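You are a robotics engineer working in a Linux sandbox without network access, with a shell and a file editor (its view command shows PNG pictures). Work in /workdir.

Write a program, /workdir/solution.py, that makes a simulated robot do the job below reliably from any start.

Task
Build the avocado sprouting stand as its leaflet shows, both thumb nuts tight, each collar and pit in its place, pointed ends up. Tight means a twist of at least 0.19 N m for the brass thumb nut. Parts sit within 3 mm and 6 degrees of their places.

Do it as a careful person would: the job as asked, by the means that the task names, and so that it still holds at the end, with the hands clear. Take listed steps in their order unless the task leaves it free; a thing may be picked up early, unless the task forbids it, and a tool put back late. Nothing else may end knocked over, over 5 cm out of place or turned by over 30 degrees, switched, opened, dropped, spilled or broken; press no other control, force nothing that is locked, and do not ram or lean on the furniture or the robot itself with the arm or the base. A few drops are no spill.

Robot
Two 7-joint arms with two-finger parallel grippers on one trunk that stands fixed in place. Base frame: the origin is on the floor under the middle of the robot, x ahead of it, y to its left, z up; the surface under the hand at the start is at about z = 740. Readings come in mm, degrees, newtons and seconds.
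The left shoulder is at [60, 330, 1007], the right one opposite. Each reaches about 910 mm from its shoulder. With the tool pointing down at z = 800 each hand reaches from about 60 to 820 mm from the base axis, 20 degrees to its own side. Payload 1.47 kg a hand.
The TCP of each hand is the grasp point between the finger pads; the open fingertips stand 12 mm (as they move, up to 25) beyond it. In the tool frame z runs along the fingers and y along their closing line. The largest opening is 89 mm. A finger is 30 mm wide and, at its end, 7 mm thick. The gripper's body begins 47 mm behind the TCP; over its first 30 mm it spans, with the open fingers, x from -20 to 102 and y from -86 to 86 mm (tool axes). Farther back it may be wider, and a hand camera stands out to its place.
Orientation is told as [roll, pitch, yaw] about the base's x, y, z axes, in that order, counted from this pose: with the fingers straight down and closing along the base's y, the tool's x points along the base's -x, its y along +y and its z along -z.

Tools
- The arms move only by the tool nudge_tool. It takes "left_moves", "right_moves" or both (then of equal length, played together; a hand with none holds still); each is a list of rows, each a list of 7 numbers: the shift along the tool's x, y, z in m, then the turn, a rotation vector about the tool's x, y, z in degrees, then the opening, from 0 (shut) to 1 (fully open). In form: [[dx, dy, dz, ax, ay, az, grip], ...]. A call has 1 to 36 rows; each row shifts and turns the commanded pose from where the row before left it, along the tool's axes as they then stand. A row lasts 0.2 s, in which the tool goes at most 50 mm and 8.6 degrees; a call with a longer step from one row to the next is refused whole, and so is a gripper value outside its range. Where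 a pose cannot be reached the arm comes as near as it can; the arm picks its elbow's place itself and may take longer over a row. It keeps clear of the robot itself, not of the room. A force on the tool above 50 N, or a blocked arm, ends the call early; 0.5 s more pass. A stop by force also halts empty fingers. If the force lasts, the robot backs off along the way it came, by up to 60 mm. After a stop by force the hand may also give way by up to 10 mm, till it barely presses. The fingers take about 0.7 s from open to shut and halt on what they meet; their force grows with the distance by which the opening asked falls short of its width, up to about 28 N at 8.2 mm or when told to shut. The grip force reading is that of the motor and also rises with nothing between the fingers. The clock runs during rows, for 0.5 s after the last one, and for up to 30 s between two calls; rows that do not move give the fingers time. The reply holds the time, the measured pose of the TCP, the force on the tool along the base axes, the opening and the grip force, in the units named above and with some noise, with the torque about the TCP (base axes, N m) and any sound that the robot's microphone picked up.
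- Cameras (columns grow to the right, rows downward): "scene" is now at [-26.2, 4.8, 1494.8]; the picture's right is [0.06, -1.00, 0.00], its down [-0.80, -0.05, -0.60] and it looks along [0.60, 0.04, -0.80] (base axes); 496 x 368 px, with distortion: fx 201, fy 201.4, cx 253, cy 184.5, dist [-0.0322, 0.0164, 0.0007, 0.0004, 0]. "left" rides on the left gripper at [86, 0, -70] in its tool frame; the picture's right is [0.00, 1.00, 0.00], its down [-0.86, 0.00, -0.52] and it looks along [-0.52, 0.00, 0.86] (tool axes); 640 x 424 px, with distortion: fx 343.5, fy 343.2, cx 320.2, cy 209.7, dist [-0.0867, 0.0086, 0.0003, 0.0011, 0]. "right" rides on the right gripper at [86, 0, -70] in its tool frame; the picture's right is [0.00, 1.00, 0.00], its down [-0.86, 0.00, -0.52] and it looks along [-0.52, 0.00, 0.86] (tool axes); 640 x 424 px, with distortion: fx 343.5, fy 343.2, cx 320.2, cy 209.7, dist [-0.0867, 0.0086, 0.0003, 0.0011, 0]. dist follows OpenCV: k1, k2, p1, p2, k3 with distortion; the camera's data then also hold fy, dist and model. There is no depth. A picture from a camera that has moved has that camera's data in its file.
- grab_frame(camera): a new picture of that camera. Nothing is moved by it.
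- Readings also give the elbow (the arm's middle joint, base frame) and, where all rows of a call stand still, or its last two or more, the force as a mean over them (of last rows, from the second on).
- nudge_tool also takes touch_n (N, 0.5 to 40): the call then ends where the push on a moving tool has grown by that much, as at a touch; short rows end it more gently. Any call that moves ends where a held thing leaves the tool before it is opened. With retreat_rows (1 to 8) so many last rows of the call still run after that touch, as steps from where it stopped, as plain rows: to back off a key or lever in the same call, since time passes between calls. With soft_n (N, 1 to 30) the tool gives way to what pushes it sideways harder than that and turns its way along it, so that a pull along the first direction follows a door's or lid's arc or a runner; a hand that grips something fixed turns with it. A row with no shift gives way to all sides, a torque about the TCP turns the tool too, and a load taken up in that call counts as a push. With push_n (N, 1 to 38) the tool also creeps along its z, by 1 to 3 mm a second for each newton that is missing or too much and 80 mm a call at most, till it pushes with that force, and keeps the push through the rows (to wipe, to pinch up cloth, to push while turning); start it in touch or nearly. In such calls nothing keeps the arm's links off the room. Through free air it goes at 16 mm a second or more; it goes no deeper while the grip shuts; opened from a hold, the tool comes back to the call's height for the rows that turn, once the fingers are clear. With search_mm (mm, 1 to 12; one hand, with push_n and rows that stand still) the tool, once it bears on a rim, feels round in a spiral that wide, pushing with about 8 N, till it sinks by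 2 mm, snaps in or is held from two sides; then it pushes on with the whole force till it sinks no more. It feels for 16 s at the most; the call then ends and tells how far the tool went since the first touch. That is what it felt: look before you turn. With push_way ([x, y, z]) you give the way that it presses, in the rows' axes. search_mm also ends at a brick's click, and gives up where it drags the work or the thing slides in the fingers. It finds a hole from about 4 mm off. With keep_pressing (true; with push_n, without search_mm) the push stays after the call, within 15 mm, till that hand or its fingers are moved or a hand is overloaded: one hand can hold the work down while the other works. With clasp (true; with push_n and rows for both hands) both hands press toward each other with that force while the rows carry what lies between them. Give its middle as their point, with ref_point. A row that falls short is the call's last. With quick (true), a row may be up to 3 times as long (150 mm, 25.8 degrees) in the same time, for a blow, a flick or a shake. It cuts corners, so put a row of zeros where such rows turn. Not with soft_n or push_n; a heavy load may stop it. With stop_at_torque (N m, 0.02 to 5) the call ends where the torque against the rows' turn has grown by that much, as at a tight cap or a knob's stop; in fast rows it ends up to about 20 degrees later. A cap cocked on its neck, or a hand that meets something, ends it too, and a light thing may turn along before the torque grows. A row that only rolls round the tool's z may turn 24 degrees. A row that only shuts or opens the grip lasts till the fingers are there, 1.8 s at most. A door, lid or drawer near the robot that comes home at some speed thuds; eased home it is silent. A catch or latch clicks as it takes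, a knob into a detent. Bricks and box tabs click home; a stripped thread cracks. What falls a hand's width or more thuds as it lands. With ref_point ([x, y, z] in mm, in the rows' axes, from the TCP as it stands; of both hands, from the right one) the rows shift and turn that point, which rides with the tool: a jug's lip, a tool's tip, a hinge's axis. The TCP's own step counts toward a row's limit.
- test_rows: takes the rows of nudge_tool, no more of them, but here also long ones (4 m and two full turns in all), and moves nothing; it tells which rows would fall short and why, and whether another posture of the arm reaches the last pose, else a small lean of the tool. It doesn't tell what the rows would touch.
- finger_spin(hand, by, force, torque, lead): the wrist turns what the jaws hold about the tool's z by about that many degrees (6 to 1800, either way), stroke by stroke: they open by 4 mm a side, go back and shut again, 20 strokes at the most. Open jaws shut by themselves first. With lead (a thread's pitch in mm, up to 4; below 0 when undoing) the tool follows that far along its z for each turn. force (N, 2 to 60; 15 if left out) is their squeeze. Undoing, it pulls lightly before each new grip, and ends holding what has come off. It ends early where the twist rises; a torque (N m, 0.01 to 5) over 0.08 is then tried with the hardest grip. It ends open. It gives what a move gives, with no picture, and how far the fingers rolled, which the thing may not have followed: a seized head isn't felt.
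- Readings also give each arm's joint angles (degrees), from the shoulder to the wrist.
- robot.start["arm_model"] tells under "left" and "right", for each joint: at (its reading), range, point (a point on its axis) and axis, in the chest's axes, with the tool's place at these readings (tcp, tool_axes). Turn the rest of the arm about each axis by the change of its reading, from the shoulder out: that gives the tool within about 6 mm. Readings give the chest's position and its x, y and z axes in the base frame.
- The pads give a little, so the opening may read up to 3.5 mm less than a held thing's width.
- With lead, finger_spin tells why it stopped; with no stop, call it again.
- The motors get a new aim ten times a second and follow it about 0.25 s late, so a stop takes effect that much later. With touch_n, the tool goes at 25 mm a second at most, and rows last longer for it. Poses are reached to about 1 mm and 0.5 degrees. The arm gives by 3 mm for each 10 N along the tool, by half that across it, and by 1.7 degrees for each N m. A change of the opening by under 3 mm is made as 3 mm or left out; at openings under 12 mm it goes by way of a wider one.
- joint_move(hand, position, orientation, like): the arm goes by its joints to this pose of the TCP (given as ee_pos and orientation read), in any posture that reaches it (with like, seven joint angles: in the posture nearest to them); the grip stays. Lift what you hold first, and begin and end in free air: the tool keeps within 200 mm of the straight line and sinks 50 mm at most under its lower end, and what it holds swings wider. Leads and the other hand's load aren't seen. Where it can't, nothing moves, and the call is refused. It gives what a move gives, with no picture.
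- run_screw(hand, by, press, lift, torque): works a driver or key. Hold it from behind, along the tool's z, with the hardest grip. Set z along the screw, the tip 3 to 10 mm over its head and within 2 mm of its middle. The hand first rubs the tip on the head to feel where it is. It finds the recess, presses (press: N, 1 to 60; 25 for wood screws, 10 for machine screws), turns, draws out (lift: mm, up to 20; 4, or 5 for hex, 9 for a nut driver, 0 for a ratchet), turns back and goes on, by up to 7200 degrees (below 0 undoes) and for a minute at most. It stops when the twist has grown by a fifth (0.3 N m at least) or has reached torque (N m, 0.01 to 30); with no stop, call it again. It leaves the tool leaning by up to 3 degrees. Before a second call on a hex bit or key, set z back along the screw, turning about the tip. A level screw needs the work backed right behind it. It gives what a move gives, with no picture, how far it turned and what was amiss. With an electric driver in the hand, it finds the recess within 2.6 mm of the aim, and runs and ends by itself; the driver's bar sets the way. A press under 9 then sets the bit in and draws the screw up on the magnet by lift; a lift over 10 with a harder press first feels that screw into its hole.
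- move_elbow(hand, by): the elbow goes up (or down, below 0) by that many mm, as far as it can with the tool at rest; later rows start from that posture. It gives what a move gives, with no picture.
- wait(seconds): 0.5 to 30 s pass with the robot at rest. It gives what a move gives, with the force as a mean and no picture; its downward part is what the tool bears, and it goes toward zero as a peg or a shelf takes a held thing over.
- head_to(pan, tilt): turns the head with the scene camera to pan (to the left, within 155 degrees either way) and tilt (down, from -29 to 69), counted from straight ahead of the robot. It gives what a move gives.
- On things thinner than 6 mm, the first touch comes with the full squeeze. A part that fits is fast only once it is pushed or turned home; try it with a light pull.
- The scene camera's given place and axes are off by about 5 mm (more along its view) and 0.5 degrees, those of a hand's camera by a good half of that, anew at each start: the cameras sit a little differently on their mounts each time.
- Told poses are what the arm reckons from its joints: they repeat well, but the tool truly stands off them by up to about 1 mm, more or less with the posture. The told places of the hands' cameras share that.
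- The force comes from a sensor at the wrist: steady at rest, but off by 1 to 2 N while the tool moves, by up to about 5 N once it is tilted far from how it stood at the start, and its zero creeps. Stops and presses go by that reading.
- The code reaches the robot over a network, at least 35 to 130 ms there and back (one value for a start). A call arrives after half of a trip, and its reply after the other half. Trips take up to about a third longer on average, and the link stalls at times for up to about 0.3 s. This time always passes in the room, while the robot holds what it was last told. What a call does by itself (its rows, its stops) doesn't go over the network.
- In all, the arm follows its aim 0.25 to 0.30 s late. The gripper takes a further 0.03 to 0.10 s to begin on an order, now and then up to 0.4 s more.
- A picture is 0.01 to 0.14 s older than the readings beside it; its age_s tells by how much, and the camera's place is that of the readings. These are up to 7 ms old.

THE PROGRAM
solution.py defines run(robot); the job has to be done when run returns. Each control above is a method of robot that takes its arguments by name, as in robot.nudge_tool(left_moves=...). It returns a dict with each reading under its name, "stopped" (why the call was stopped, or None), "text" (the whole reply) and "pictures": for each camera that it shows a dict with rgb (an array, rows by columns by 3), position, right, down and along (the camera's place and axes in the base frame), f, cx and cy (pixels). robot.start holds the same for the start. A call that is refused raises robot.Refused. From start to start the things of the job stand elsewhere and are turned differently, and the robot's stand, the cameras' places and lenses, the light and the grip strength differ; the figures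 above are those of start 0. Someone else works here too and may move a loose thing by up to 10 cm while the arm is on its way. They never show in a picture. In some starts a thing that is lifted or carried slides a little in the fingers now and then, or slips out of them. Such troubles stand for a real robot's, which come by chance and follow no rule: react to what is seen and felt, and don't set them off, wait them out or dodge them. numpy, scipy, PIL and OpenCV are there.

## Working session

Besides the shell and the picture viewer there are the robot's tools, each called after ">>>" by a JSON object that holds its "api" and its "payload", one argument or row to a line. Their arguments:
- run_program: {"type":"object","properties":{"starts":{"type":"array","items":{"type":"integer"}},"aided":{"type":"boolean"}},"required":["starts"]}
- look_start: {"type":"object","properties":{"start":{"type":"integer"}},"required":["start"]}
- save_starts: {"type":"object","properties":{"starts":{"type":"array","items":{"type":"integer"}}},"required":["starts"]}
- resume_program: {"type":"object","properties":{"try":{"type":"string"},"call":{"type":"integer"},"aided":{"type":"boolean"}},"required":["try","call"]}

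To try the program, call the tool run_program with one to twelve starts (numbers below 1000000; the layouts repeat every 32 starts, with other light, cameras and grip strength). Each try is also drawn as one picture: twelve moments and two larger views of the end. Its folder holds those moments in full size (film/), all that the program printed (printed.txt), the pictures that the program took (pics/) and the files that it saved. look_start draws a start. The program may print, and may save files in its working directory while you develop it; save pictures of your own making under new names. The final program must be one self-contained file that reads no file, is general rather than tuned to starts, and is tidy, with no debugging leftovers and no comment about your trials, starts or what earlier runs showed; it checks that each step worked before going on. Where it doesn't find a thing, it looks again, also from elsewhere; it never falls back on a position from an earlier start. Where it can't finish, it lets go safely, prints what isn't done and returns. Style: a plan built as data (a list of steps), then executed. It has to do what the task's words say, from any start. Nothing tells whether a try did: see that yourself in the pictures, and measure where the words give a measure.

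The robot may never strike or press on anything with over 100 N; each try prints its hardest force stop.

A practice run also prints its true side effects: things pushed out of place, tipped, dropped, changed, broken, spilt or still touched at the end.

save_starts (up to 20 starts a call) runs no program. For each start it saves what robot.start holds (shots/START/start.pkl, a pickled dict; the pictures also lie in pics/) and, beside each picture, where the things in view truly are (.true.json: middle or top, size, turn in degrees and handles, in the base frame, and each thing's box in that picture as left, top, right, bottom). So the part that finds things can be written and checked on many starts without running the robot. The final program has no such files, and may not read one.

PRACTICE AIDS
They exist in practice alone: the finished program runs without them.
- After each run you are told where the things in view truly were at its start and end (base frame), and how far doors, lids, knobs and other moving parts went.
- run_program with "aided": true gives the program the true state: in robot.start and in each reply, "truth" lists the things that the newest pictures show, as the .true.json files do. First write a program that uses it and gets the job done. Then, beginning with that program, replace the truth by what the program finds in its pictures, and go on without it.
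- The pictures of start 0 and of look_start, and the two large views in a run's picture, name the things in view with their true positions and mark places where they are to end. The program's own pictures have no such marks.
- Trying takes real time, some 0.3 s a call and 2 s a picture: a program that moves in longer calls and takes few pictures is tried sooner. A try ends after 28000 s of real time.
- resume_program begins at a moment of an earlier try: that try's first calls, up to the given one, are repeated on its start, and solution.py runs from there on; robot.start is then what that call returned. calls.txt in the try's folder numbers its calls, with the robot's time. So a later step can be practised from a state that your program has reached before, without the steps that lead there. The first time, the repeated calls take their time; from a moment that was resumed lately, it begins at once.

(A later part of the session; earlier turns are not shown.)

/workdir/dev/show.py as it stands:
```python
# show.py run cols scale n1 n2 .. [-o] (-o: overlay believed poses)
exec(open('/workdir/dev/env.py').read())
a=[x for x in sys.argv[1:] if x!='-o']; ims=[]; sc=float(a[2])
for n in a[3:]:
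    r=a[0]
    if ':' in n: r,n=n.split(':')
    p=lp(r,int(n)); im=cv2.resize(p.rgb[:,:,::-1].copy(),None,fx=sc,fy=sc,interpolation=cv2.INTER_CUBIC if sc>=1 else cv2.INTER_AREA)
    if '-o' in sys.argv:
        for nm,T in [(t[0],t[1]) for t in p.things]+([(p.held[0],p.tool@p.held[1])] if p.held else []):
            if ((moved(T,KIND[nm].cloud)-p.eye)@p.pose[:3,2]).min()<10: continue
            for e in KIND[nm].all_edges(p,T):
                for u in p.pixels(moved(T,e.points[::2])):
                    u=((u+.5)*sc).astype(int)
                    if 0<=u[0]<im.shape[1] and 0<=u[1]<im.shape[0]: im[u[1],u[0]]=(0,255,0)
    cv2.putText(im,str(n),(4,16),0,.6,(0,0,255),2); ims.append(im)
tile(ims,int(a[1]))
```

View /workdir/pics/m.png

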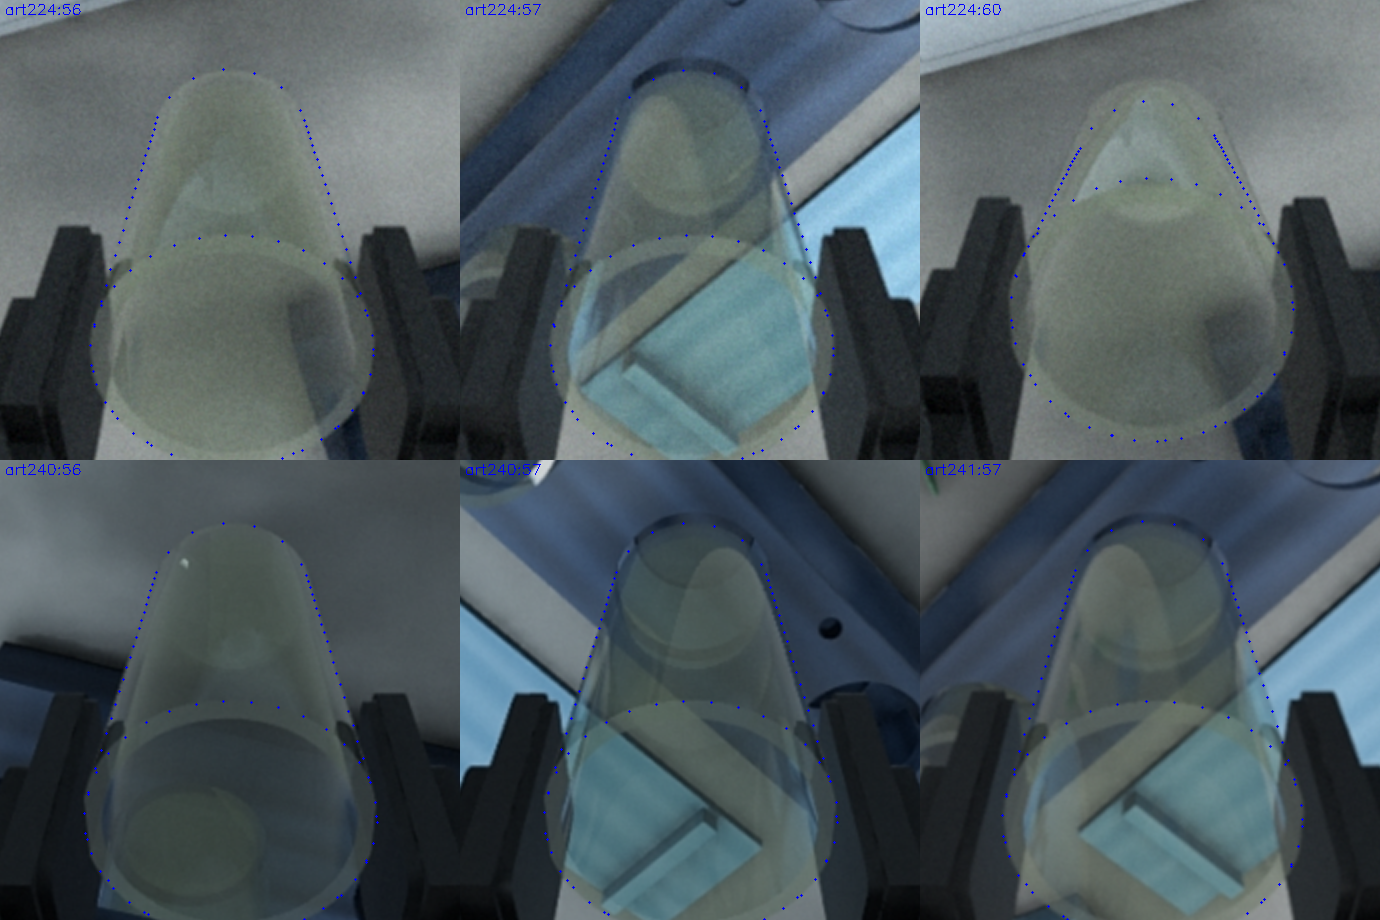

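```bash
cd /workdir && awk '/^STEP 14/{f=1} f' runs/027_start244/log.txt | grep -E "MOVE|hold p|LOWER|TROUBLE|meas STAND|home|tip p|touch_n': 3" | sed -E "s/nudge_ n[0-9]+ \{'touch_n': 3\}//; s/q\[.*//; s/STOP row [0-9]+: //" | cut -c1-140 | awk 'NR<=32 || /MOVE|LOWER|TROUBLE|hold|meas/'; echo; awk '/^STEP 14/{f=1} f' runs/027_start243/log.txt | grep -E "MOVE|hold p|LOWER|TROUBLE|meas STAND|home|tip p|touch_n': 3" | sed -E "s/nudge_ n[0-9]+ \{'touch_n': 3\}//; s/q\[.*//; s/STOP row [0-9]+: //" | cut -c1-140 | head -36
```

```text
  MOVE STAKE [ 746.9 -420.9  752. ] right final=True to [666.2 -76.3 746. ] cost 68 [165.  40.  -0.] c12 [124.  40.   0.] c57
    hold p167 (1.5, 0.05, 0.05) ag0.15 [-0.  0.  0.  0. -0. -0.]
    hold p167 (4, 5, 6) ag0.18 [-0.  0.  0.  0. -0. -0.]
    hold p167 (0.05, 5, 3) ag0.17 [ 0. -0.  0. -0. -0.  0.]
    meas STAND p[168] ag0.84 at[642.3 -39.5 740. ] d[-0.1 -0.5  0. ] r[-0.  -0.   0.3]
    tip p168 [0. 0. 0.] from hole [-1.  -0.5 10.6]
    home [661.3 -68.6 949.8]
  #512 t1208 r  p[ 660.8  -69.  1032.8] a[124.8  40.1   0.3] F[ 0.5 -0.2  0.6] w6.0 touch 
    tip p169 [0. 0. 0.] from hole [-1.1 -1.3  0.2]
  #515 t1211 r  p[ 661.1  -68.8 1032.8] a[124.8  40.    0.3] F[ 0.2 -0.2  0.5] w6.0 touch 
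    tip p170 [0. 0. 0.] from hole [-0.6 -0.9  0. ]
  #518 t1213 r  p[ 661.   -68.1 1032.9] a[124.7  39.8  -0.1] F[ 0.6 -0.2  1. ] w6.0 touch 
    tip p171 [0. 0. 0.] from hole [-0.1  1.  -0. ]
  #521 t1216 r  p[ 662.3  -67.9 1032.9] a[124.7  39.9  -0. ] F[ 0.2 -0.1  0.6] w6.0 touch 
    tip p172 [0. 0. 0.] from hole [ 1.1  0.5 -0.1]
  #524 t1218 r  p[ 660.8  -68.4 1032.8] a[124.7  39.9  -0. ] F[ 1.  -0.2  0.3] w6.0 touch 
    tip p173 [0. 0. 0.] from hole [-0.1  0.5 -0.1]
  #527 t1221 r  p[ 661.7  -69.  1032.9] a[124.7  39.8   0. ] F[0.9 0.3 0.7] w6.0 touch 
    tip p174 [0. 0. 0.] from hole [ 0.8 -0.1  0.2]
  #530 t1224 r  p[ 661.9  -69.4 1032.8] a[124.9  40.2   0.3] F[ 0.5 -0.1  0.3] w6.0 touch 
    tip p175 [0. 0. 0.] from hole [ 0.5 -2.2  0.1]
  #533 t1226 r  p[ 662.3  -69.1 1032.7] a[124.5  40.2   0.3] F[ 0.5 -0.3  0.7] w6.0 touch 
    tip p176 [0. 0. 0.] from hole [ 0.9 -1.8 -0. ]
  #536 t1229 r  p[ 662.3  -69.  1032.8] a[124.4  39.9   0. ] F[0.5 0.  0.1] w6.0 touch 
    tip p177 [0. 0. 0.] from hole [ 0.8 -0.1 -0. ]
  #539 t1231 r  p[ 660.5  -68.4 1032.8] a[124.4  40.    0.1] F[ 0.5 -0.6  1.4] w6.0 touch 
    tip p178 [0. 0. 0.] from hole [-0.8 -0.  -0.1]
  #542 t1234 r  p[ 661.8  -69.2 1032.7] a[124.9  40.    0.1] F[ 0.4 -0.1  0.8] w6.0 touch 
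    tip p179 [0. 0. 0.] from hole [ 0.5 -1.1 -0.1]
  #545 t1236 r  p[ 659.6  -68.2 1033. ] a[125.   40.    0.1] F[0.7 0.  0.1] w6.0 touch 
    tip p180 [0. 0. 0.] from hole [-1.6 -0.   0. ]
  #548 t1239 r  p[ 659.1  -69.5 1032.8] a[124.4  40.    0.2] F[ 0.6 -0.3  0.5] w6.0 touch 
LOWER STAKE False pecks 16 [-0.8 -2.3 83. ] tilt 0.0
    meas STAND p[185] ag0.85 at[642.6 -39.4 740. ] d[ 0.3  0.1 -0. ] r[-0.  0.  0.]
LOWER STAKE False pecks 16 [ 1.8  2.  82.8] tilt 0.1
    meas STAND p[202] ag0.88 at[642.3 -39.3 740. ] d[-0.3  0.1 -0. ] r[-0.   0.  -0.1]
LOWER STAKE False pecks 16 [-1.9  0.3 82.8] tilt 0.2
TROUBLE the part does not go into its place
LOWER STAKE False pecks 16 [ 0.3  1.  49.4] tilt 0.4
  MOVE STAKE [ 760.9 -472.7  743.1] right final=False to [ 400. -100.  743.] cost 127 [179.  20.  -0.] c19 [-90.  20.   0.] c19
    hold p228 (1.5, 0.05, 0.05) ag0.89 [ 0.1  0.  -0.   0.   0.   0. ]
    hold p228 (4, 5, 6) ag0.84 [-0.9  0.  -0.9 -0.   1.7  0. ]
    hold p228 (0.05, 5, 3) ag0.86 [-0.   0.  -1.3 -0.   1.1  0. ]
LOWER STAKE True pecks 0 [ 0.5 -0.1  9.2] tilt 0.3
  MOVE STAKE [ 400.8 -100.1  743. ] right final=True to [666.3 -76.5 746. ] cost 58 [-90. -30.  -0.] c24 [175.  60.   0.] c34
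    hold p255 (1.5, 0.05, 0.05) ag0.92 [-1.2  0.   0.   0.   0.  -0. ]
    hold p255 (4, 5, 6) ag0.95 [-0.1  0.  -0.5  0.   0.3 -0. ]
    hold p255 (0.05, 5, 3) ag0.95 [-0.   0.  -0.6  0.   0.3 -0. ]
    meas STAND p[256] ag0.98 at[641.7 -39.5 740. ] d[-0.5 -0.2 -0. ] r[-0.   0.  -0.2]
LOWER STAKE True pecks 0 [ 0.   0.1 -0.2] tilt 0.2
    meas STAND p[257] ag0.85 at[642.2 -39.5 740. ] d[ 0.5  0.1 -0. ] r[-0.   0.   0.1]
    meas STAND p[258, 259] ag0.76 at[642.2 -39.1 740. ] d[-0.   0.4 -0. ] r[-0.  0. -0.]
    meas STAND p[260, 261] ag0.79 at[642.4 -39.1 740. ] d[ 0.2 -0.   0. ] r[-0.  0. -0.]
    meas STAND p[262, 263] ag0.86 at[642.5 -39.3 740. ] d[ 0.2 -0.2 -0. ] r[0. 0. 0.]

  MOVE STAKE [ 699.9 -422.5  752. ] right final=True to [656.  -45.2 746. ] cost 53 [165.  40.  -0.] c11 [121.  40.   0.] c41
    hold p236 (1.5, 0.05, 0.05) ag1.00 [-0.4  0.  -0.   0.   0.   0. ]
    hold p236 (4, 5, 6) ag1.00 [-0.5  0.   1.3  0.   0.4 -0. ]
    hold p236 (0.05, 5, 3) ag1.00 [-0.   0.   0.  -0.   0.3  0. ]
    meas STAND p[237] ag0.86 at[634.   -6.1 740. ] d[-0.6  0.2 -0. ] r[-0.  0. -0.]
    tip p237 [0. 0. 0.] from hole [ 1.5 -1.  11.4]
    home [650.9 -36.6 951.1]
  #680 t1669 r  p[ 651.   -36.6 1033.9] a[120.5  40.    0.2] F[-0.3 -0.3  1.5] w6.1 touch 
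    tip p238 [0. 0. 0.] from hole [-0.2 -0.3 -0.2]
  #683 t1671 r  p[ 651.1  -37.  1033.9] a[120.6  40.    0.2] F[-0.2 -0.4  1.5] w6.1 touch 
    tip p239 [0. 0. 0.] from hole [-0.  -0.9 -0.2]
  #686 t1674 r  p[ 652.   -36.9 1033.9] a[120.6  40.    0.2] F[-0.2 -0.2  1.6] w6.1 touch 
    tip p240 [0. 0. 0.] from hole [ 1.1 -0.9 -0. ]
  #689 t1677 r  p[ 649.7  -38.  1033.8] a[120.6  40.    0.2] F[-0.5 -0.1  1.8] w6.1 touch 
    tip p241 [0. 0. 0.] from hole [-1.4 -1.7 -0.2]
  #692 t1680 r  p[ 650.7  -37.5 1033.6] a[120.4  40.2  -0.2] F[-0.4 -0.3  1.6] w6.1 touch 
    tip p242 [0. 0. 0.] from hole [ 1.2 -1.2 -0.3]
  #695 t1683 r  p[ 650.9  -35.4 1033.8] a[120.5  40.    0.2] F[-0.4 -0.4  2. ] w6.1 touch 
    tip p243 [0. 0. 0.] from hole [-0.3  0.9 -0.4]
  #698 t1686 r  p[ 650.9  -37.8 1033.9] a[120.5  40.    0.2] F[-0.4 -0.2  2.1] w6.1 touch 
    tip p244 [0. 0. 0.] from hole [-0.3 -1.3 -0.2]
  #701 t1689 r  p[ 649.6  -35.8 1033.7] a[120.5  40.    0.2] F[-0.4 -0.2  1.9] w6.1 touch 
    tip p245 [0. 0. 0.] from hole [-1.6  0.5 -0.3]
  #704 t1692 r  p[ 651.4  -35.3 1033.8] a[120.5  40.    0.2] F[-0.3  0.   1.6] w6.1 touch 
    tip p246 [0. 0. 0.] from hole [ 0.2  1.2 -0.1]
  #707 t1694 r  p[ 649.4  -36.6 1033.9] a[120.5  40.    0.2] F[-0.3 -0.2  1.8] w6.1 touch 
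    tip p247 [0. 0. 0.] from hole [-1.8 -0.4 -0.3]
  #710 t1697 r  p[ 652.7  -35.6 1034. ] a[120.5  40.    0.2] F[-0.3 -0.1  1.7] w6.1 touch 
    tip p248 [0. 0. 0.] from hole [ 1.4  0.7 -0.4]
  #713 t1700 r  p[ 650.8  -38.4 1033.6] a[120.4  40.2  -0.2] F[-0.5 -0.1  1.5] w6.1 touch 
    tip p249 [0. 0. 0.] from hole [ 1.5 -2.2 -0.4]
  #716 t1703 r  p[ 649.7  -37.4 1033.9] a[120.4  40.2  -0.2] F[-0.3 -0.3  1.7] w6.1 touch 
    tip p250 [0. 0. 0.] from hole [ 0.2 -1.  -0.3]
  #719 t1706 r  p[ 650.7  -38.6 1033.7] a[120.6  40.    0.3] F[-0.5 -0.1  1.9] w6.1 touch 
    tip p251 [0. 0. 0.] from hole [-0.9 -2.5 -0.4]
  #722 t1715 r  p[652.6 -36.1 967.3] a[120.5  40.    0.2] F[-0.4 -0.2  1.6] w6.1  
```

```bash
cd /workdir && awk '/^STEP 3/{f=1} /^STEP 5/{f=0} f' runs/027_start245/log.txt | grep -E "MOVE|hold p|LOWER|TROUBLE|meas STAND|home|finger|SITS|EXAM" | grep -v "^time_s" | sed -E "s/\{'by.*\}//" | cut -c1-150
```

```text
  MOVE NUT [719.2 310.7 740.4] left final=True to [632.5 161.7 829. ] cost 7 [-150.    0.   -0.] c2 [165.  -0.   0.] c5
    hold p45 (1.5, 0.05, 0.05) ag1.00 [ 0.  0. -0.  0. -0. -0.]
    hold p45 (4, 5, 6) ag1.00 [ 0.3  0.  -0.2  0.   0.   0. ]
    hold p45 (0.05, 5, 3) ag1.00 [ 0. -0. -0. -0. -0.  0.]
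    hold p46 (0.05, 5, 3) ag1.00 [ 0.  -0.  -0.1  0.  -0.  -0. ]
    hold p46 (4, 5, 6) ag1.00 [ 0.5  0.  -0.5 -0.  -0.   0. ]
    meas STAND p[46] ag0.81 at[633.4  31.4 740. ] d[-0.2 -0.3  0. ] r[-0.   0.  -0.1]
    home [632.9 161.3 865. ]
LOWER NUT True pecks 0 [ 0.6 -0.7  0.1] tilt 0.2
  #133 t329 l finger n0  p[633.2 161.5 862.9] a[-14.9  -0.4  -0.5] F[0.1 0.7 0. ] w36.1  
       fingers rolled: 1080.0 | strokes: 7 M [-0.11, 0.02, 0.0]
  #134 t392 l finger n0  p[631.6 162.  861.1] a[-15.1  -0.3  -0.5] F[0.3 0.7 0.1] w36.1  
       fingers rolled: 900.0 | strokes: 6 M [-0.12, 0.06, 0.0]
  #135 t460 l finger n0  p[633.5 161.  860.8] a[-25.   -0.1  -0.4] F[ 0.5  0.8 -0.3] w36.1  
       fingers rolled: 910.0 | strokes: 6 M [-0.11, 0.08, 0.0]
  #136 t529 l finger n0  p[634.5 161.2 860.7] a[-14.4  -0.   -0.3] F[0.2 0.9 0. ] w36.1  
       fingers rolled: 890.0 | strokes: 6 M [-0.11, 0.03, -0.02]
  #137 t595 l finger n0  p[634.8 160.2 861.3] a[-13.8   0.2  -0.5] F[0.1 1.  0.1] w36.1  
       fingers rolled: 720.0 | strokes: 7 M [-0.15, 0.02, 0.0]
TROUBLE the nut does not get tight
    meas STAND p[47, 48, 49] ag0.78 at[632.8  31.1 740. ] d[-0.6 -0.3  0. ] r[-0.  -0.  -1.3]
EXAMINED NUT True [634.8 160.9 829.1] [0. 0. 1.] 
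  MOVE NUT [634.8 160.9 829.1] left final=True to [635.  161.1 829. ] cost 9 [166.  -2.   1.] c5 [164.   0.   0.] c5
    hold p55 (1.5, 0.05, 0.05) ag1.00 [ 0.5 -0.   0.  -0.   0.  -0. ]
    hold p55 (4, 5, 6) ag1.00 [-0.  -0.   0.5  0.   0.  -0. ]
    hold p55 (0.05, 5, 3) ag1.00 [-0. -0.  0.  0.  0. -0.]
  #160 t697 l finger n0  p[637.2 160.9 858.3] a[ 8.6  2.8 -0.3] F[0.1 0.6 0.1] w36.4 STOP the twist at the wrist rose to the torque asked for 
       fingers rolled: 680.0 | strokes: 6 | stopped: the twist at the wrist rose to the torque asked for M [-0.09, 0.01, 0.0]
    meas STAND p[56] ag0.87 at[632.8  30.5 740. ] d[-0.  -0.6  0. ] r[0.  0.  0.3]
SITS NUT True 1 [0.5 0.  0. ] tilt 0.0 [ 0. -0.] 
  MOVE NUT [663.1 310.4 740. ] left final=False to [360.   0. 740.] cost 27 [150.  10.  -0.] c1 [135.  10.  -0.] c1
    hold p59 (1.5, 0.05, 0.05) ag0.97 [ 0. -0. -0.  0. -0. -0.]
    hold p59 (4, 5, 6) ag0.95 [ 0.7 -0.  -1.   0.  -0.   0. ]
    hold p59 (0.05, 5, 3) ag0.97 [ 0.  -0.  -0.1  0.  -0.   0. ]
    hold p60 (0.05, 5, 3) ag0.98 [ 0.   0.  -0.2 -0.  -0.  -0. ]
    hold p60 (4, 5, 6) ag0.97 [ 0.8  0.  -1.3 -0.  -0.   0. ]
    home [359.8   0.2 760.5]
LOWER NUT True pecks 0 [ 0.4 -0.5 10.1] tilt 0.1
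  MOVE NUT [360.4  -0.5 740. ] right final=True to [631.3 -99.4 829.1] cost 5 [-135.    0.    0.] c0 [-151.    0.    0.] c5
    hold p63 (1.5, 0.05, 0.05) ag0.99 [ 0.2 -0.  -0.  -0.  -0.  -0. ]
    hold p63 (4, 5, 6) ag0.99 [ 0.7  0.  -0.6 -0.  -0.   0. ]
    hold p63 (0.05, 5, 3) ag0.99 [ 0.  0. -0. -0. -0.  0.]
    hold p64 (0.05, 5, 3) ag1.00 [ 0.  0. -0. -0. -0. -0.]
    hold p64 (4, 5, 6) ag1.00 [ 0.5 -0.  -0.5 -0.  -0.   0. ]
    meas STAND p[64] ag0.71 at[633.   30.9 740. ] d[ 0.2  0.3 -0. ] r[ 0.   0.  -0.1]
    home [631.9 -98.8 864.1]
LOWER NUT True pecks 0 [1.1 0.3 0.1] tilt 0.1
  #192 t812 r finger n0  p[629.9 -99.1 861.2] a[38.8 -0.  -0.9] F[ 0.3 -0.2 -0.1] w36.1  
       fingers rolled: 1070.0 | strokes: 7 M [0.02, 0.05, 0.0]
  #193 t873 r finger n0  p[630.  -99.4 859.3] a[38.4  0.   0.2] F[ 0.3 -0.2  0. ] w36.1  
       fingers rolled: 900.0 | strokes: 6 M [0.03, 0.05, -0.01]
  #194 t944 r finger n0  p[ 629.5 -100.4  858.4] a[29.4 -0.   0.4] F[ 0.1 -0.2 -0.1] w36.4  
       fingers rolled: 910.0 | strokes: 7 M [0.01, 0.03, -0.01]
  #195 t1023 r finger n0  p[ 628.9 -101.4  858.4] a[134.9  -1.1  -0.1] F[ 0.2 -0.2  0.1] w37.2  
       fingers rolled: 855.0 | strokes: 7 M [0.02, 0.02, 0.0]
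  #196 t1088 r finger n0  p[ 627.3 -102.   857.7] a[35.5 -0.   0.5] F[ 0.1 -0.3  0. ] w36.4  
       fingers rolled: 820.0 | strokes: 7 M [0.04, 0.02, 0.0]
TROUBLE the nut does not get tight
    meas STAND p[65, 66, 67] ag0.79 at[631.3  29.4 740. ] d[-1.7 -1.5 -0. ] r[-0.   0.  -0.9]
EXAMINED NUT True [ 627.1 -101.2  829.2] [ 0. -0.  1.] 
  MOVE NUT [ 627.1 -101.2  829.2] right final=True to [ 627.7 -100.5  829. ] cost 9 [-165.   -0.   -0.] c4 [-152.   -0.    0.] c5
    hold p73 (1.5, 0.05, 0.05) ag0.77 [-0.2 -0.  -0.   0.  -0.  -0. ]
    hold p73 (4, 5, 6) ag0.80 [ 0.4 -0.  -0.7 -0.  -0.   0. ]
    hold p73 (0.05, 5, 3) ag0.75 [ 0. -0. -0.  0. -0.  0.]
  #219 t1190 r finger n0  p[ 626.7 -101.4  857.2] a[25.5 -0.6  0. ] F[0.3 0.1 0. ] w36.4  
       fingers rolled: 770.0 | strokes: 7 M [-0.02, 0.05, 0.0]
  #220 t1268 r finger n0  p[ 624.9 -101.9  856.9] a[-81.2  -0.7   0.3] F[ 0.4 -0.2  0. ] w37.2  
       fingers rolled: 681.0 | strokes: 8 M [0.02, 0.07, 0.01]
  #221 t1309 r finger n0  p[ 624.2 -100.9  856.8] a[-86.8  -1.1   0.2] F[ 0.2 -0.3 -0.1] w36.1 STOP the twist at the wrist rose to the torque asked fo
       fingers rolled: 347.0 | strokes: 5 | stopped: the twist at the wrist rose to the torque asked for M [0.03, 0.04, 0.0]
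    meas STAND p[74] ag0.88 at[630.1  29.2 740. ] d[-1.2 -0.2 -0. ] r[-0.   0.  -0.7]
SITS NUT False 1 [0.9 0.6 3.9] tilt 5.5 [ 4.8 -2.7] 
    meas STAND p[75, 76, 77] ag0.85 at[630.3  28.8 740. ] d[ 0.1 -0.4  0. ] r[-0.   0.  -0.1]
SITS NUT True 3 [-0.6 -0.6  0. ] tilt 0.0 [ 0. -0.] 
```

```bash
cd /workdir && for r in runs/02[567]*; do echo "$(basename $r): $(grep -E "fingers rolled|^STEP [45]|TROUBLE the nut" $r/log.txt | grep -v "^time_s" | sed -E 's/ *fingers rolled: ([0-9]*).0 . strokes: ([0-9]*) (.).*/\1\/\2\3/; s/STEP.*/;/; s/TROUBLE.*/T/; s/M$//' | tr '\n' ' ')"; done; awk '/^STEP 4/{f=1} /^STEP 5/{f=0} f' runs/027_start246/log.txt | grep -E "MOVE|LOWER|TROUBLE|meas STAND|home|finger n|SITS|EXAM" | grep -v "^time_s" | sed -E "s/\{'by.*\}//" | cut -c1-150;  python dev/show.py 027_start244 3 0.8 167 168 169 -o; cp pics/m.png pics/a.png;  python dev/show.py 027_start243 3 0.8 236 237 238; python -c "
import cv2,numpy as np
cv2.imwrite('pics/m.png',np.vstack([cv2.imread('pics/a.png'),cv2.imread('pics/m.png')]))"
```

```text
025_start193: 1090/7 890/6 227/4| ; 1070/7 890/6 432/7| ; 
025_start195: 1060/7 920/6 618/8 429/9 54/2| ; 1070/7 900/6 482/7| ; 
025_start196: 1030/7 930/6 260/4| ; 1060/7 910/6 207/4| ; 
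025_start199: 1080/7 890/6 235/5| ; 1080/7 900/6 363/5| ; 
025_start201: 1080/7 900/6 208/4| ; 1060/7 900/6 233/4| ; 
025_start205: 1100/7 900/6 182/4| ; 1080/7 900/6 182/4| ; 
025_start215: 
025_start223: 1060/7 930/6 182/4| ; 1070/7 900/6 205/4| ; 
026_start226: 1070/7 910/6 183/5| ; 1050/7 910/6 218/4| ; 
026_start229: 1090/7 900/6 183/4| ; 1090/7 890/6 205/4| ; 
026_start230: 1070/7 910/6 205/4| ; 1060/7 920/6 205/4| ; 
026_start232: 1090/7 900/6 183/4| ; 1060/7 910/6 207/4| ; 
026_start235: 1080/7 900/6 206/4| ; 1080/7 900/6 283/4| ; 
026_start236: 1070/7 900/6 206/4| ; 1070/7 900/6 206/4| ; 
026_start238: 1070/7 900/6 207/4| ; 1090/7 900/6 183/4| ; 
026_start239: 1070/7 900/6 234/4| ; 1090/7 890/6 720/6 196/4| ; 
027_start224: 1060/7 920/6 206/4| ; 1080/7 900/6 212/4| ; 
027_start240: 1070/7 900/6 214/4| ; 1070/7 910/6 543/6| ; 
027_start241: 1070/7 910/6 193/4| ; 1090/7 900/6 543/7| ; 
027_start242: 1080/7 900/6 334/6| ; 1080/7 900/6 205/4| ; 
027_start243: 1070/7 910/6 182/4| ; 1060/7 920/6 450/7| ; 
027_start244: 1060/7 910/6 207/4| ; 1090/7 890/6 206/4| ; 
027_start245: 1080/7 900/6 910/6 890/6 720/7 T 680/6| ; 1070/7 900/6 910/7 855/7 820/7 T 770/7 681/8 347/5| ; 
027_start246: 1070/7 900/6 208/4| ; 300/3| T 1070/7 747/7| ; 
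  MOVE NUT [536.  427.3 739.8] left final=True to [632.  -63.4 829. ] cost 7 [-165.   -0.    0.] c0 [146.  -0.   0.] c7
    meas STAND p[51] ag0.75 at[643.   67.5 740. ] d[1.1 1.3 0. ] r[-0.   0.  -0.2]
    home [633.3 -62.5 874.1]
LOWER NUT True pecks 2 [-1.  -0.1 -0.4] tilt 0.3
  #168 t474 l finger n0  p[633.2 -63.2 874.8] a[35.9 -0.3 -0.7] F[0.1 0.4 0.9] w0.0 STOP the grip shut on nothing 
TROUBLE the nut does not get tight
    meas STAND p[52, 53, 54] ag0.73 at[641.6  66.7 740.1] d[-1.4 -0.8  0. ] r[-0.   0.   0.2]
EXAMINED NUT True [631.2 -62.8 833.5] [ 0. -0.  1.] 
  MOVE NUT [631.2 -62.8 833.5] right final=True to [631.8 -62.9 829.1] cost 6 [-155.   -0.   -0.] c1 [-154.   -0.    0.] c5
  #194 t592 r finger n0  p[631.9 -63.8 860.3] a[34.5  0.   0.2] F[ 0.4 -0.2  0.4] w36.0  
  #195 t657 r finger n0  p[631.8 -63.4 858.4] a[-141.7    0.6    0.5] F[ 0.4 -0.5  0. ] w36.0 STOP the twist at the wrist rose to the torque asked for
    meas STAND p[61] ag0.89 at[641.6  66.3 740.1] d[-0.  -0.4  0. ] r[-0.   0.   0.1]
SITS NUT True 1 [-0.2 -0.6  0. ] tilt 0.0 [0. 0.] 
```

View /workdir/pics/m.png

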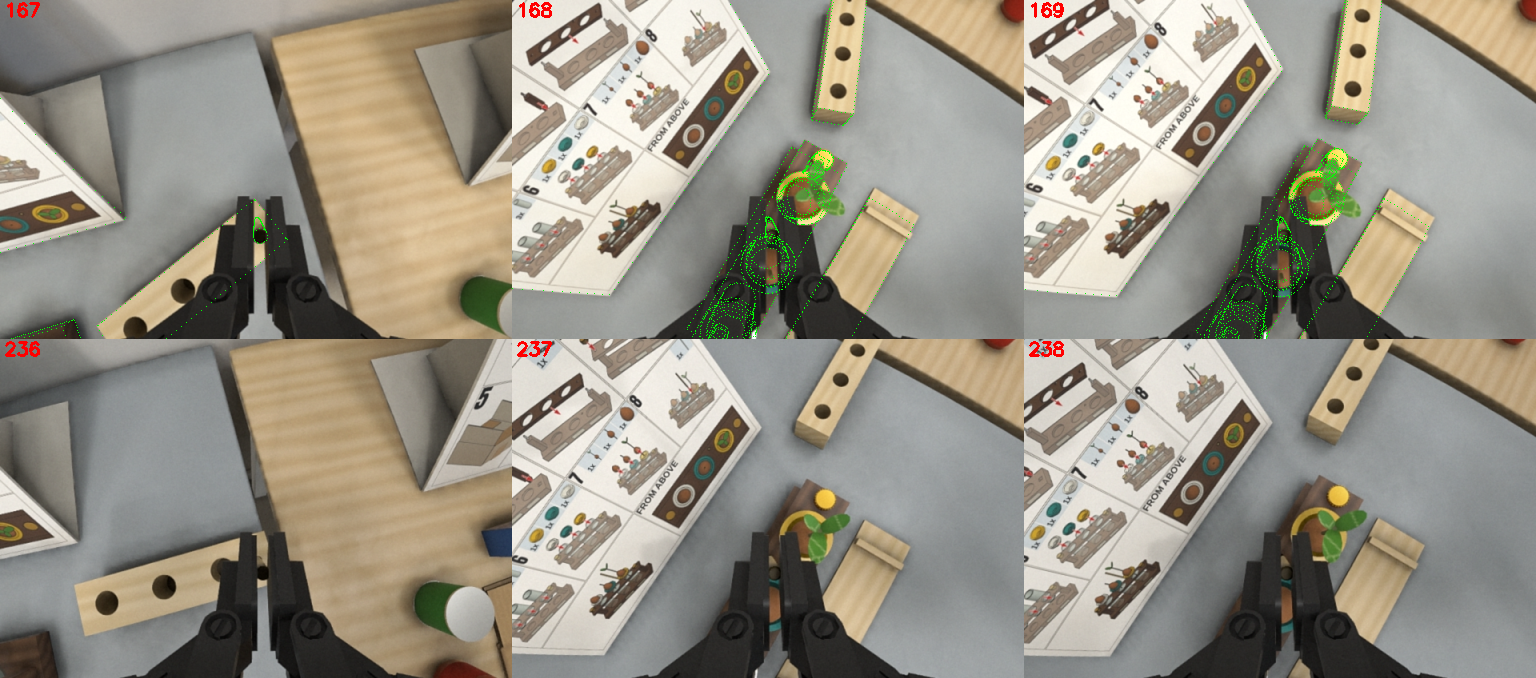

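```bash
cd /workdir && wc -l src/* && cat src/80_building.py
```

```text
    12 src/00_head.py
    40 src/05_sizes.py
   124 src/10_geometry.py
   254 src/20_picture.py
    49 src/25_colour.py
   207 src/30_models.py
    47 src/35_calibration.py
   273 src/40_finding.py
   180 src/50_hand.py
   240 src/60_scene.py
   375 src/70_planning.py
   208 src/75_looking.py
   332 src/80_building.py
    50 src/90_plan.py
  2391 total
# ---------------------------------------------------------------- handling


def next_peck(misses):
    """Where a hole most likely is that was expected at the origin and was not hit at these spots."""
    spots = np.dstack(np.meshgrid(*[np.arange(-5, 5.1, 0.25)] * 2))
    chance = (1 + np.sum(spots ** 2, 2) / 3) ** -2.5
    for miss in misses:
        chance *= 1 - 0.85 * np.exp(-(np.linalg.norm(spots - miss, axis=2) / 0.85) ** 4)
    return spots.reshape(-1, 2)[ndimage.gaussian_filter(chance, 2.5).argmax()]


class Builder(Lookout):
    """Carries out the steps with both hands."""

    # ---- taking up

    def grasp(self, move):
        """Look at a thing from close by and close the fingers on it."""
        hand, part, stance, grip = move.hand, move.part, move.pick, move.grip
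        hand.asked = stance.opening
        self.go(hand, hand.within_reach(shifted(stance.tool, 55 * stance.way), 3))
        shift = self.look_at(hand, part)
        if shift is None:
            raise self.lose(part, "the part is not where it was seen")
        if shift > 8:
            raise Trouble("the part has shifted")
        in_collar = part.kind.layer == "pit" and part.pose[2, 3] > TABLE + COLLAR_Z
        tool = shifted(part.pose @ flat(0, 0, 0, stance.turn) @ grip.tool, RIM_ROOM * in_collar * UP)
        hand.way_out = stance.way
        hand.move(shifted(tool, 40 * stance.way))
        if hand.move(tool, touch_n=6) and hand.pose[2, 3] > tool[2, 3] + 2 or np.linalg.norm((hand.pose - tool)[:3, 3]) > 5:
            raise self.lose(part, "the hand met something on the way down")
        if (self.look_at(hand, part) or 0) > 4:
            raise Trouble("the part has shifted")
        before, width = hand.pose, self.scene.kind_of(part).width
        hand.set_opening(width - 10)
        if not -5 < hand.opening - width < 3 or gap(hand.pose, before) > 3:
            hand.set_opening(stance.opening)
            raise self.lose(part, "the fingers did not close on the part")

    def take(self, move):
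        """Grip a part and see how it lies between the pads."""
        hand, part, stance, grip = move.hand, move.part, move.pick, move.grip
        self.grasp(move)
        pad = hand.pad()
        slip = inverse(pad) @ inverse(hand.pose) @ part.pose @ flat(0, 0, 0, stance.turn) @ grip.tool @ pad
        free = float(part.kind.layer == "pit")
        hand.part, hand.way_out = part, None
        hand.hold = pad @ offset(as_six(slip) * (1, 0, 1, free, 1, free)) @ inverse(pad) @ inverse(grip.tool)
        picture = hand.picture()
        level, agreement = self.measure_hold(hand, picture, 1.5, 0.05, 0.05)
        anyhow, better = self.measure_hold(hand, picture, 4, 5, 6)
        hand.hold = anyhow if better > agreement + 0.25 else hand.hold if picture.flat else level
        hand.first_sight = self.measure_hold(hand, picture, 0.05, 5, 3)[0]
        part.pose = hand.pose @ hand.hold
        hand.origin = part.pose, stance

    def measure_hold(self, hand, picture, level, down, pitch):
        """Fit the held part to a picture of the hand's own camera, given how far it may have gone between the pads."""
        pad = hand.pad()
        egg = 10.0 if hand.part.kind is PITS["leafy"] else 1.0
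        pitch = 0.05 if hand.part.kind is NUT else pitch
        fit = Fit([picture], hand.part.kind.all_edges, lambda x: picture.tool @ pad @ offset(x) @ inverse(pad) @ hand.hold,
                  (level, 0.2, down, 0.15 * egg, pitch, 0.15 * egg)).pin_down(30)
        fit.x *= np.array((1, 0, 1, egg > 1, 1, egg > 1)) * (fit.agreement > 0.25)
        return inverse(picture.tool) @ fit.pose, fit.agreement

    def watch_hold(self, hand, picture):
        """Notice whether the held part has slid in the fingers, by how its picture has changed since it was gripped."""
        cloud = hand.part.kind.cloud
        sunk, agreement = self.measure_hold(hand, picture, 0.05, 5, 3)
        anyhow, better = self.measure_hold(hand, picture, 4, 5, 6)
        if better > agreement + 0.2:
            hand.hold = hand.first_sight = anyhow
        elif min(np.linalg.norm(moved(sunk, cloud) - moved(hold, cloud), axis=1).mean() for hold in (hand.first_sight, hand.hold)) > 1.2:
            hand.hold, hand.first_sight = sunk @ inverse(hand.first_sight) @ hand.hold, sunk

    def sight_tip(self, hand, picture, height=None):
        """Swing the held stake about the pads till its tip lies where it shows against the rail, at its height or a known one."""
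        pose, pad = picture.tool @ hand.hold, (picture.tool @ hand.pad())[:3, 3]
        ahead = unit((picture.eye - pose[:3, 3]) * (1, 1, 0))
        along, across = np.arange(-30, 24, 0.25), np.arange(-6, 6.1, 0.25)
        pixels = picture.pixels(pose[:3, 3] + along[:, None, None] * ahead + across[:, None] * np.cross(ahead, UP))
        straw = picture.sample(picture.layer("straw"), pixels, -1.0)
        line = straw[:, len(across) // 2]
        end = int(np.argmax(line < 0.13))
        if end > 24 and straw[end - 24:end + 8].min() > -0.5:
            middle = round(np.average(np.arange(len(across)), weights=np.maximum(straw[end - 20] - 0.12, 0)))
            tip = picture.on_level(pixels[end - 8, middle], pose[2, 3] if height is None else height)
            top = moved(pose, (0, 0, (pad - pose[:3, 3]) @ pose[:3, 2]))
            hand.hold = inverse(picture.tool) @ frame(tip, swing(pose[:3, 2], top - tip) @ pose[:3, :3])

    # ---- setting down

    def hover(self, hand, pose, aside=0.0):
        """Carry the held part over a pose and see how it is held by now. Gives the picture."""
        rise = max(self.planner.rise(hand.part, pose), 20)
        self.go(hand, shifted(pose @ inverse(hand.hold), (-aside, 0, rise)))
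        picture = hand.picture()
        if hand.part.kind is not STAKE:
            self.watch_hold(hand, picture)
        return picture

    def lower(self, hand, seat, depth, push, slack=2.5):
        """Lower the held part to its seat and peck about on each rim that it meets. Gives whether it got there."""
        aim, height, misses, pivot = seat, depth, [], None
        for _ in range(16):
            tool = aim @ inverse(hand.hold)
            above = shifted(tool, (height + 4) * UP)
            corner = shifted(hand.aim, (above[2, 3] - hand.aim[2, 3]) * UP) if misses else shifted(above, (hand.aim[2, 3] - above[2, 3]) * UP)
            self.check_grip(hand, hand.play(hand.line(hand.aim, corner, 20.0) + hand.line(corner, above, 20.0)))
            self.check_grip(hand, hand.move(shifted(tool, -6 * UP), 2.0, touch_n=push))
            part = hand.pose @ hand.hold
            before, height = height, part[2, 3] - seat[2, 3]
            if height < slack:
                return True
            if height < before - 12 and hand.part.kind in (VASE, STAKE):
                misses, pivot = [], moved(part, (0, 0, depth - height - RAIL_THICKNESS / 2))
            if hand.part.kind is STAKE and -2.5 < part[2, 3] - TABLE - RAIL_TOP < 12:
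                self.sight_tip(hand, hand.picture(), TABLE + RAIL_TOP)
                part, height = hand.pose @ hand.hold, depth
            misses.append(part[:2, 3] - seat[:2, 3])
            aim = shifted(seat, (*next_peck(misses), 0))
            if pivot is not None:
                aim[:3, :3] = swing(seat[:3, 2], pivot - aim[:3, 3] - height * UP) @ seat[:3, :3]
        return False

    def poise(self, hand, seat):
        """Bring the held pit just over its seat, so exactly that it will not roll as it drops in. Gives whether it got there."""
        tool = shifted(seat, PIT_DROP * UP) @ inverse(hand.hold)
        hand.move(shifted(tool, (hand.aim[2, 3] - tool[2, 3]) * UP))
        touched = hand.move(shifted(tool, 5 * UP), 4.0, touch_n=4)
        self.check_grip(hand, touched)
        for attempt in range(0 if touched else 12):
            self.check_grip(hand, hand.play([shifted(tool, 5 * UP), shifted(tool, 2 * UP), tool]))
            if gap(hand.pose @ hand.hold @ frame((0, 0, PIT_BELLY)), seat) < 0.22 + 0.035 * attempt:
                return True
        return False

    def let_go(self, hand, stance):
        part, hand.part = hand.part, None
        part.pose = hand.pose @ hand.hold
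        hand.set_opening(stance.opening)
        hand.way_out = stance.way
        self.withdraw(hand)

    def withdraw(self, hand):
        if hand.way_out is not None:
            hand.move(hand.within_reach(shifted(hand.aim, 55 * hand.way_out), 3), 20.0)
            hand.way_out = None

    def set_down(self, hand, pose, stance):
        """Put the held part on the table, or back where it came from."""
        part = hand.part
        self.hover(hand, pose)
        depth = self.planner.rise(part, pose) + TURNING_ROOM
        self.lower(hand, shifted(pose, -TURNING_ROOM * UP), depth, 3, slack=TURNING_ROOM + 8)
        self.let_go(hand, stance)
        part.pose = frame((*part.pose[:2, 3], pose[2, 3]), pose[:3, :3])
        part.doubtful = max(tilt(pose), tilt(hand.origin[0])) > 2 or not part.kind.stands

    def tighten(self, hand):
        """Run the held nut down its stud till the twist rises, and let go of it."""
        wrist, nut, tight = hand.joints[6], hand.part, False
        nut.pose, hand.part, hand.way_out, hand.asked = hand.pose @ hand.hold, None, UP, 50
        for _ in range(5):
            stopped = self.link.call("finger_spin", hand=hand.name, by=1800, force=25, torque=NUT_TORQUE, lead=1.0)["stopped"]
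            if stopped:
                tight = "twist" in stopped
                break
        hand.aim = hand.pose
        hand.set_opening(50)
        self.withdraw(hand)
        back = (hand.joints[6] - wrist) * hand.side
        hand.play([hand.aim @ flat(0, 0, 0, back * share) for share in (0.25, 0.5, 0.75, 1)])
        if not tight:
            nut.doubtful = self.scene.base.doubtful = True
            raise Trouble("the nut does not get tight")

    def bring_in(self, move, place):
        """Bring the held part into its place."""
        hand = move.hand

        def seat():
            return self.scene.base.pose @ place.goal @ flat(0, 0, place.thread, move.place.turn)

        for _ in range(3):
            self.pull_out(hand)
            picture = self.hover(hand, seat(), 75.0 * (place.kind is RAIL))
            if not self.measure_stand([picture]) and not self.stand_just_found:
                self.scene.base.doubtful = True
                raise Trouble("the stand is not where it was")
            if place.kind is STAKE:
                self.sight_tip(hand, picture)
            if place.kind.layer == "pit":
                if self.poise(hand, self.measure_collar(place.goal, [picture]) @ flat(0, 0, 0, move.place.turn)):
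                    return
            elif self.lower(hand, seat(), place.depth, place.push, place.slack):
                return
        raise Trouble("the part does not go into its place")

    def put_in(self, move, place):
        """Put a part in its place, let go of it and see that it sits right. A nut may be on its stud already."""
        hand, part = move.hand, move.part
        self.take(move)
        seat = self.scene.base.pose @ place.goal
        if not (place.thread and gap(part.pose, seat) < 3 and part.pose[2, 3] < seat[2, 3] + place.thread + 1):
            self.bring_in(move, place)
        if place.thread:
            self.tighten(hand)
        else:
            self.let_go(hand, move.place)
        part.goal, self.stand_just_found = place.goal, False
        self.confirm(part, place.lean, hand)

    def slide(self, move):
        """Grip a board and slide it over the table. What lay against it may roll."""
        hand, board = move.hand, move.part
        step, lying = (move.goal - board.pose)[:3, 3], self.scene.neighbours([board.pose @ frame((x, 0, 0)) for x in (-90, 0, 90)], board)
        self.grasp(move)
        start = hand.pose
        hand.move(shifted(hand.aim, step), 4.0, touch_n=15)
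        self.scene.carry(board, shifted(board.pose, (hand.pose - start)[:3, 3] * (1, 1, 0)))
        for part in lying:
            part.doubtful |= tilt(part.pose) > 45
        hand.set_opening(move.place.opening)
        hand.way_out = move.place.way
        self.withdraw(hand)
        if self.look_at(hand, board) is None:
            raise self.lose(board, "the board is not where it was slid to")

    def put_aside(self, move):
        """Carry out a move that does not end in a place of the stand."""
        if not move.part.movable:
            return self.slide(move)
        self.take(move)
        self.pull_out(move.hand)
        self.set_down(move.hand, move.goal @ flat(0, 0, 0, move.place.turn), move.place)

    def pull_out(self, hand):
        """Lift the held part till it is free; a tall one that leans in a hole comes out along its axis."""
        pose = hand.pose @ hand.hold
        way = pose[:3, 2] if tilt(pose) < 30 and hand.part.kind.height > 60 else UP
        self.check_grip(hand, hand.move(shifted(hand.aim, self.planner.rise(hand.part, pose) * way), 12.0))

    def recover(self):
        """Get the hands free; a part that one of them still holds goes back to where it came from."""
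        for hand in self.hands:
            for by_way_of_parking in (False, True):
                with contextlib.suppress(Trouble):
                    if hand.part:
                        self.pull_out(hand)
                        if by_way_of_parking:
                            self.park(hand)
                        self.set_down(hand, *hand.origin)
            if hand.part:
                hand.move(shifted(hand.aim, (TABLE - moved(hand.pose @ hand.hold, hand.part.kind.cloud)[:, 2].min() - 5) * UP), touch_n=3)
                hand.part.doubtful = True
                self.let_go(hand, hand.origin[1])
            self.withdraw(hand)

    # ---- whole steps

    def persist(self, attempt):
        """Repeat an attempt till it tells that the step is done; after each trouble the hands are freed first."""
        troubles = []
        for _ in range(30):
            try:
                if self.scene.base.doubtful:
                    self.find_stand()
                if attempt():
                    return
            except MISHAPS as trouble:
                troubles.append(str(trouble))
                self.recover()
                if troubles.count(troubles[-1]) > 7:
                    break
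        raise Trouble(troubles[-1] if troubles else "the part is never free to be put in")

    def make_room(self):
        """Put aside the parts that the growing stand would hem in."""

        def attempt():
            self.look_for(self.scene.places[0].kind)
            move = self.planner.room_making(self.scene.places)
            if move:
                self.put_aside(move)
            return not move

        self.persist(attempt)

    def build_in(self, place):
        """Get a part of the right kind into a place, in as many moves as that takes."""

        def attempt():
            if self.scene.occupant(place):
                self.confirm(self.scene.occupant(place), place.lean)
                return True
            self.look_for(place.kind)
            parts = self.scene.loose(place.kind)
            move = self.planner.next_move(parts, self.scene.base.pose @ place.goal, place.kind is NUT)
            if not move:
                for part in parts + self.scene.neighbours([part.pose for part in parts], None)[:len(parts) + 2]:
                    part.doubtful = True
                raise Trouble("no hand can get at the part")
            if move.final:
                self.put_in(move, place)
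            else:
                self.put_aside(move)
            return move.final

        self.persist(attempt)

    def check_all(self, places):
        """Look at these places once more. If a part has to be put in again, the others are checked anew after it."""
        pending = list(places)
        for _ in range(6 * len(places)):
            place = pending.pop(0)
            try:
                self.confirm(self.scene.occupant(place), place.lean + 0.7)
            except Trouble:
                self.build_in(place)
                pending = [other for other in places if other is not place]
            if not pending:
                return
        raise Trouble("the parts keep shifting each other")

    def clear_off(self):
        self.recover()
        for hand in self.hands:
            self.park(hand)
```

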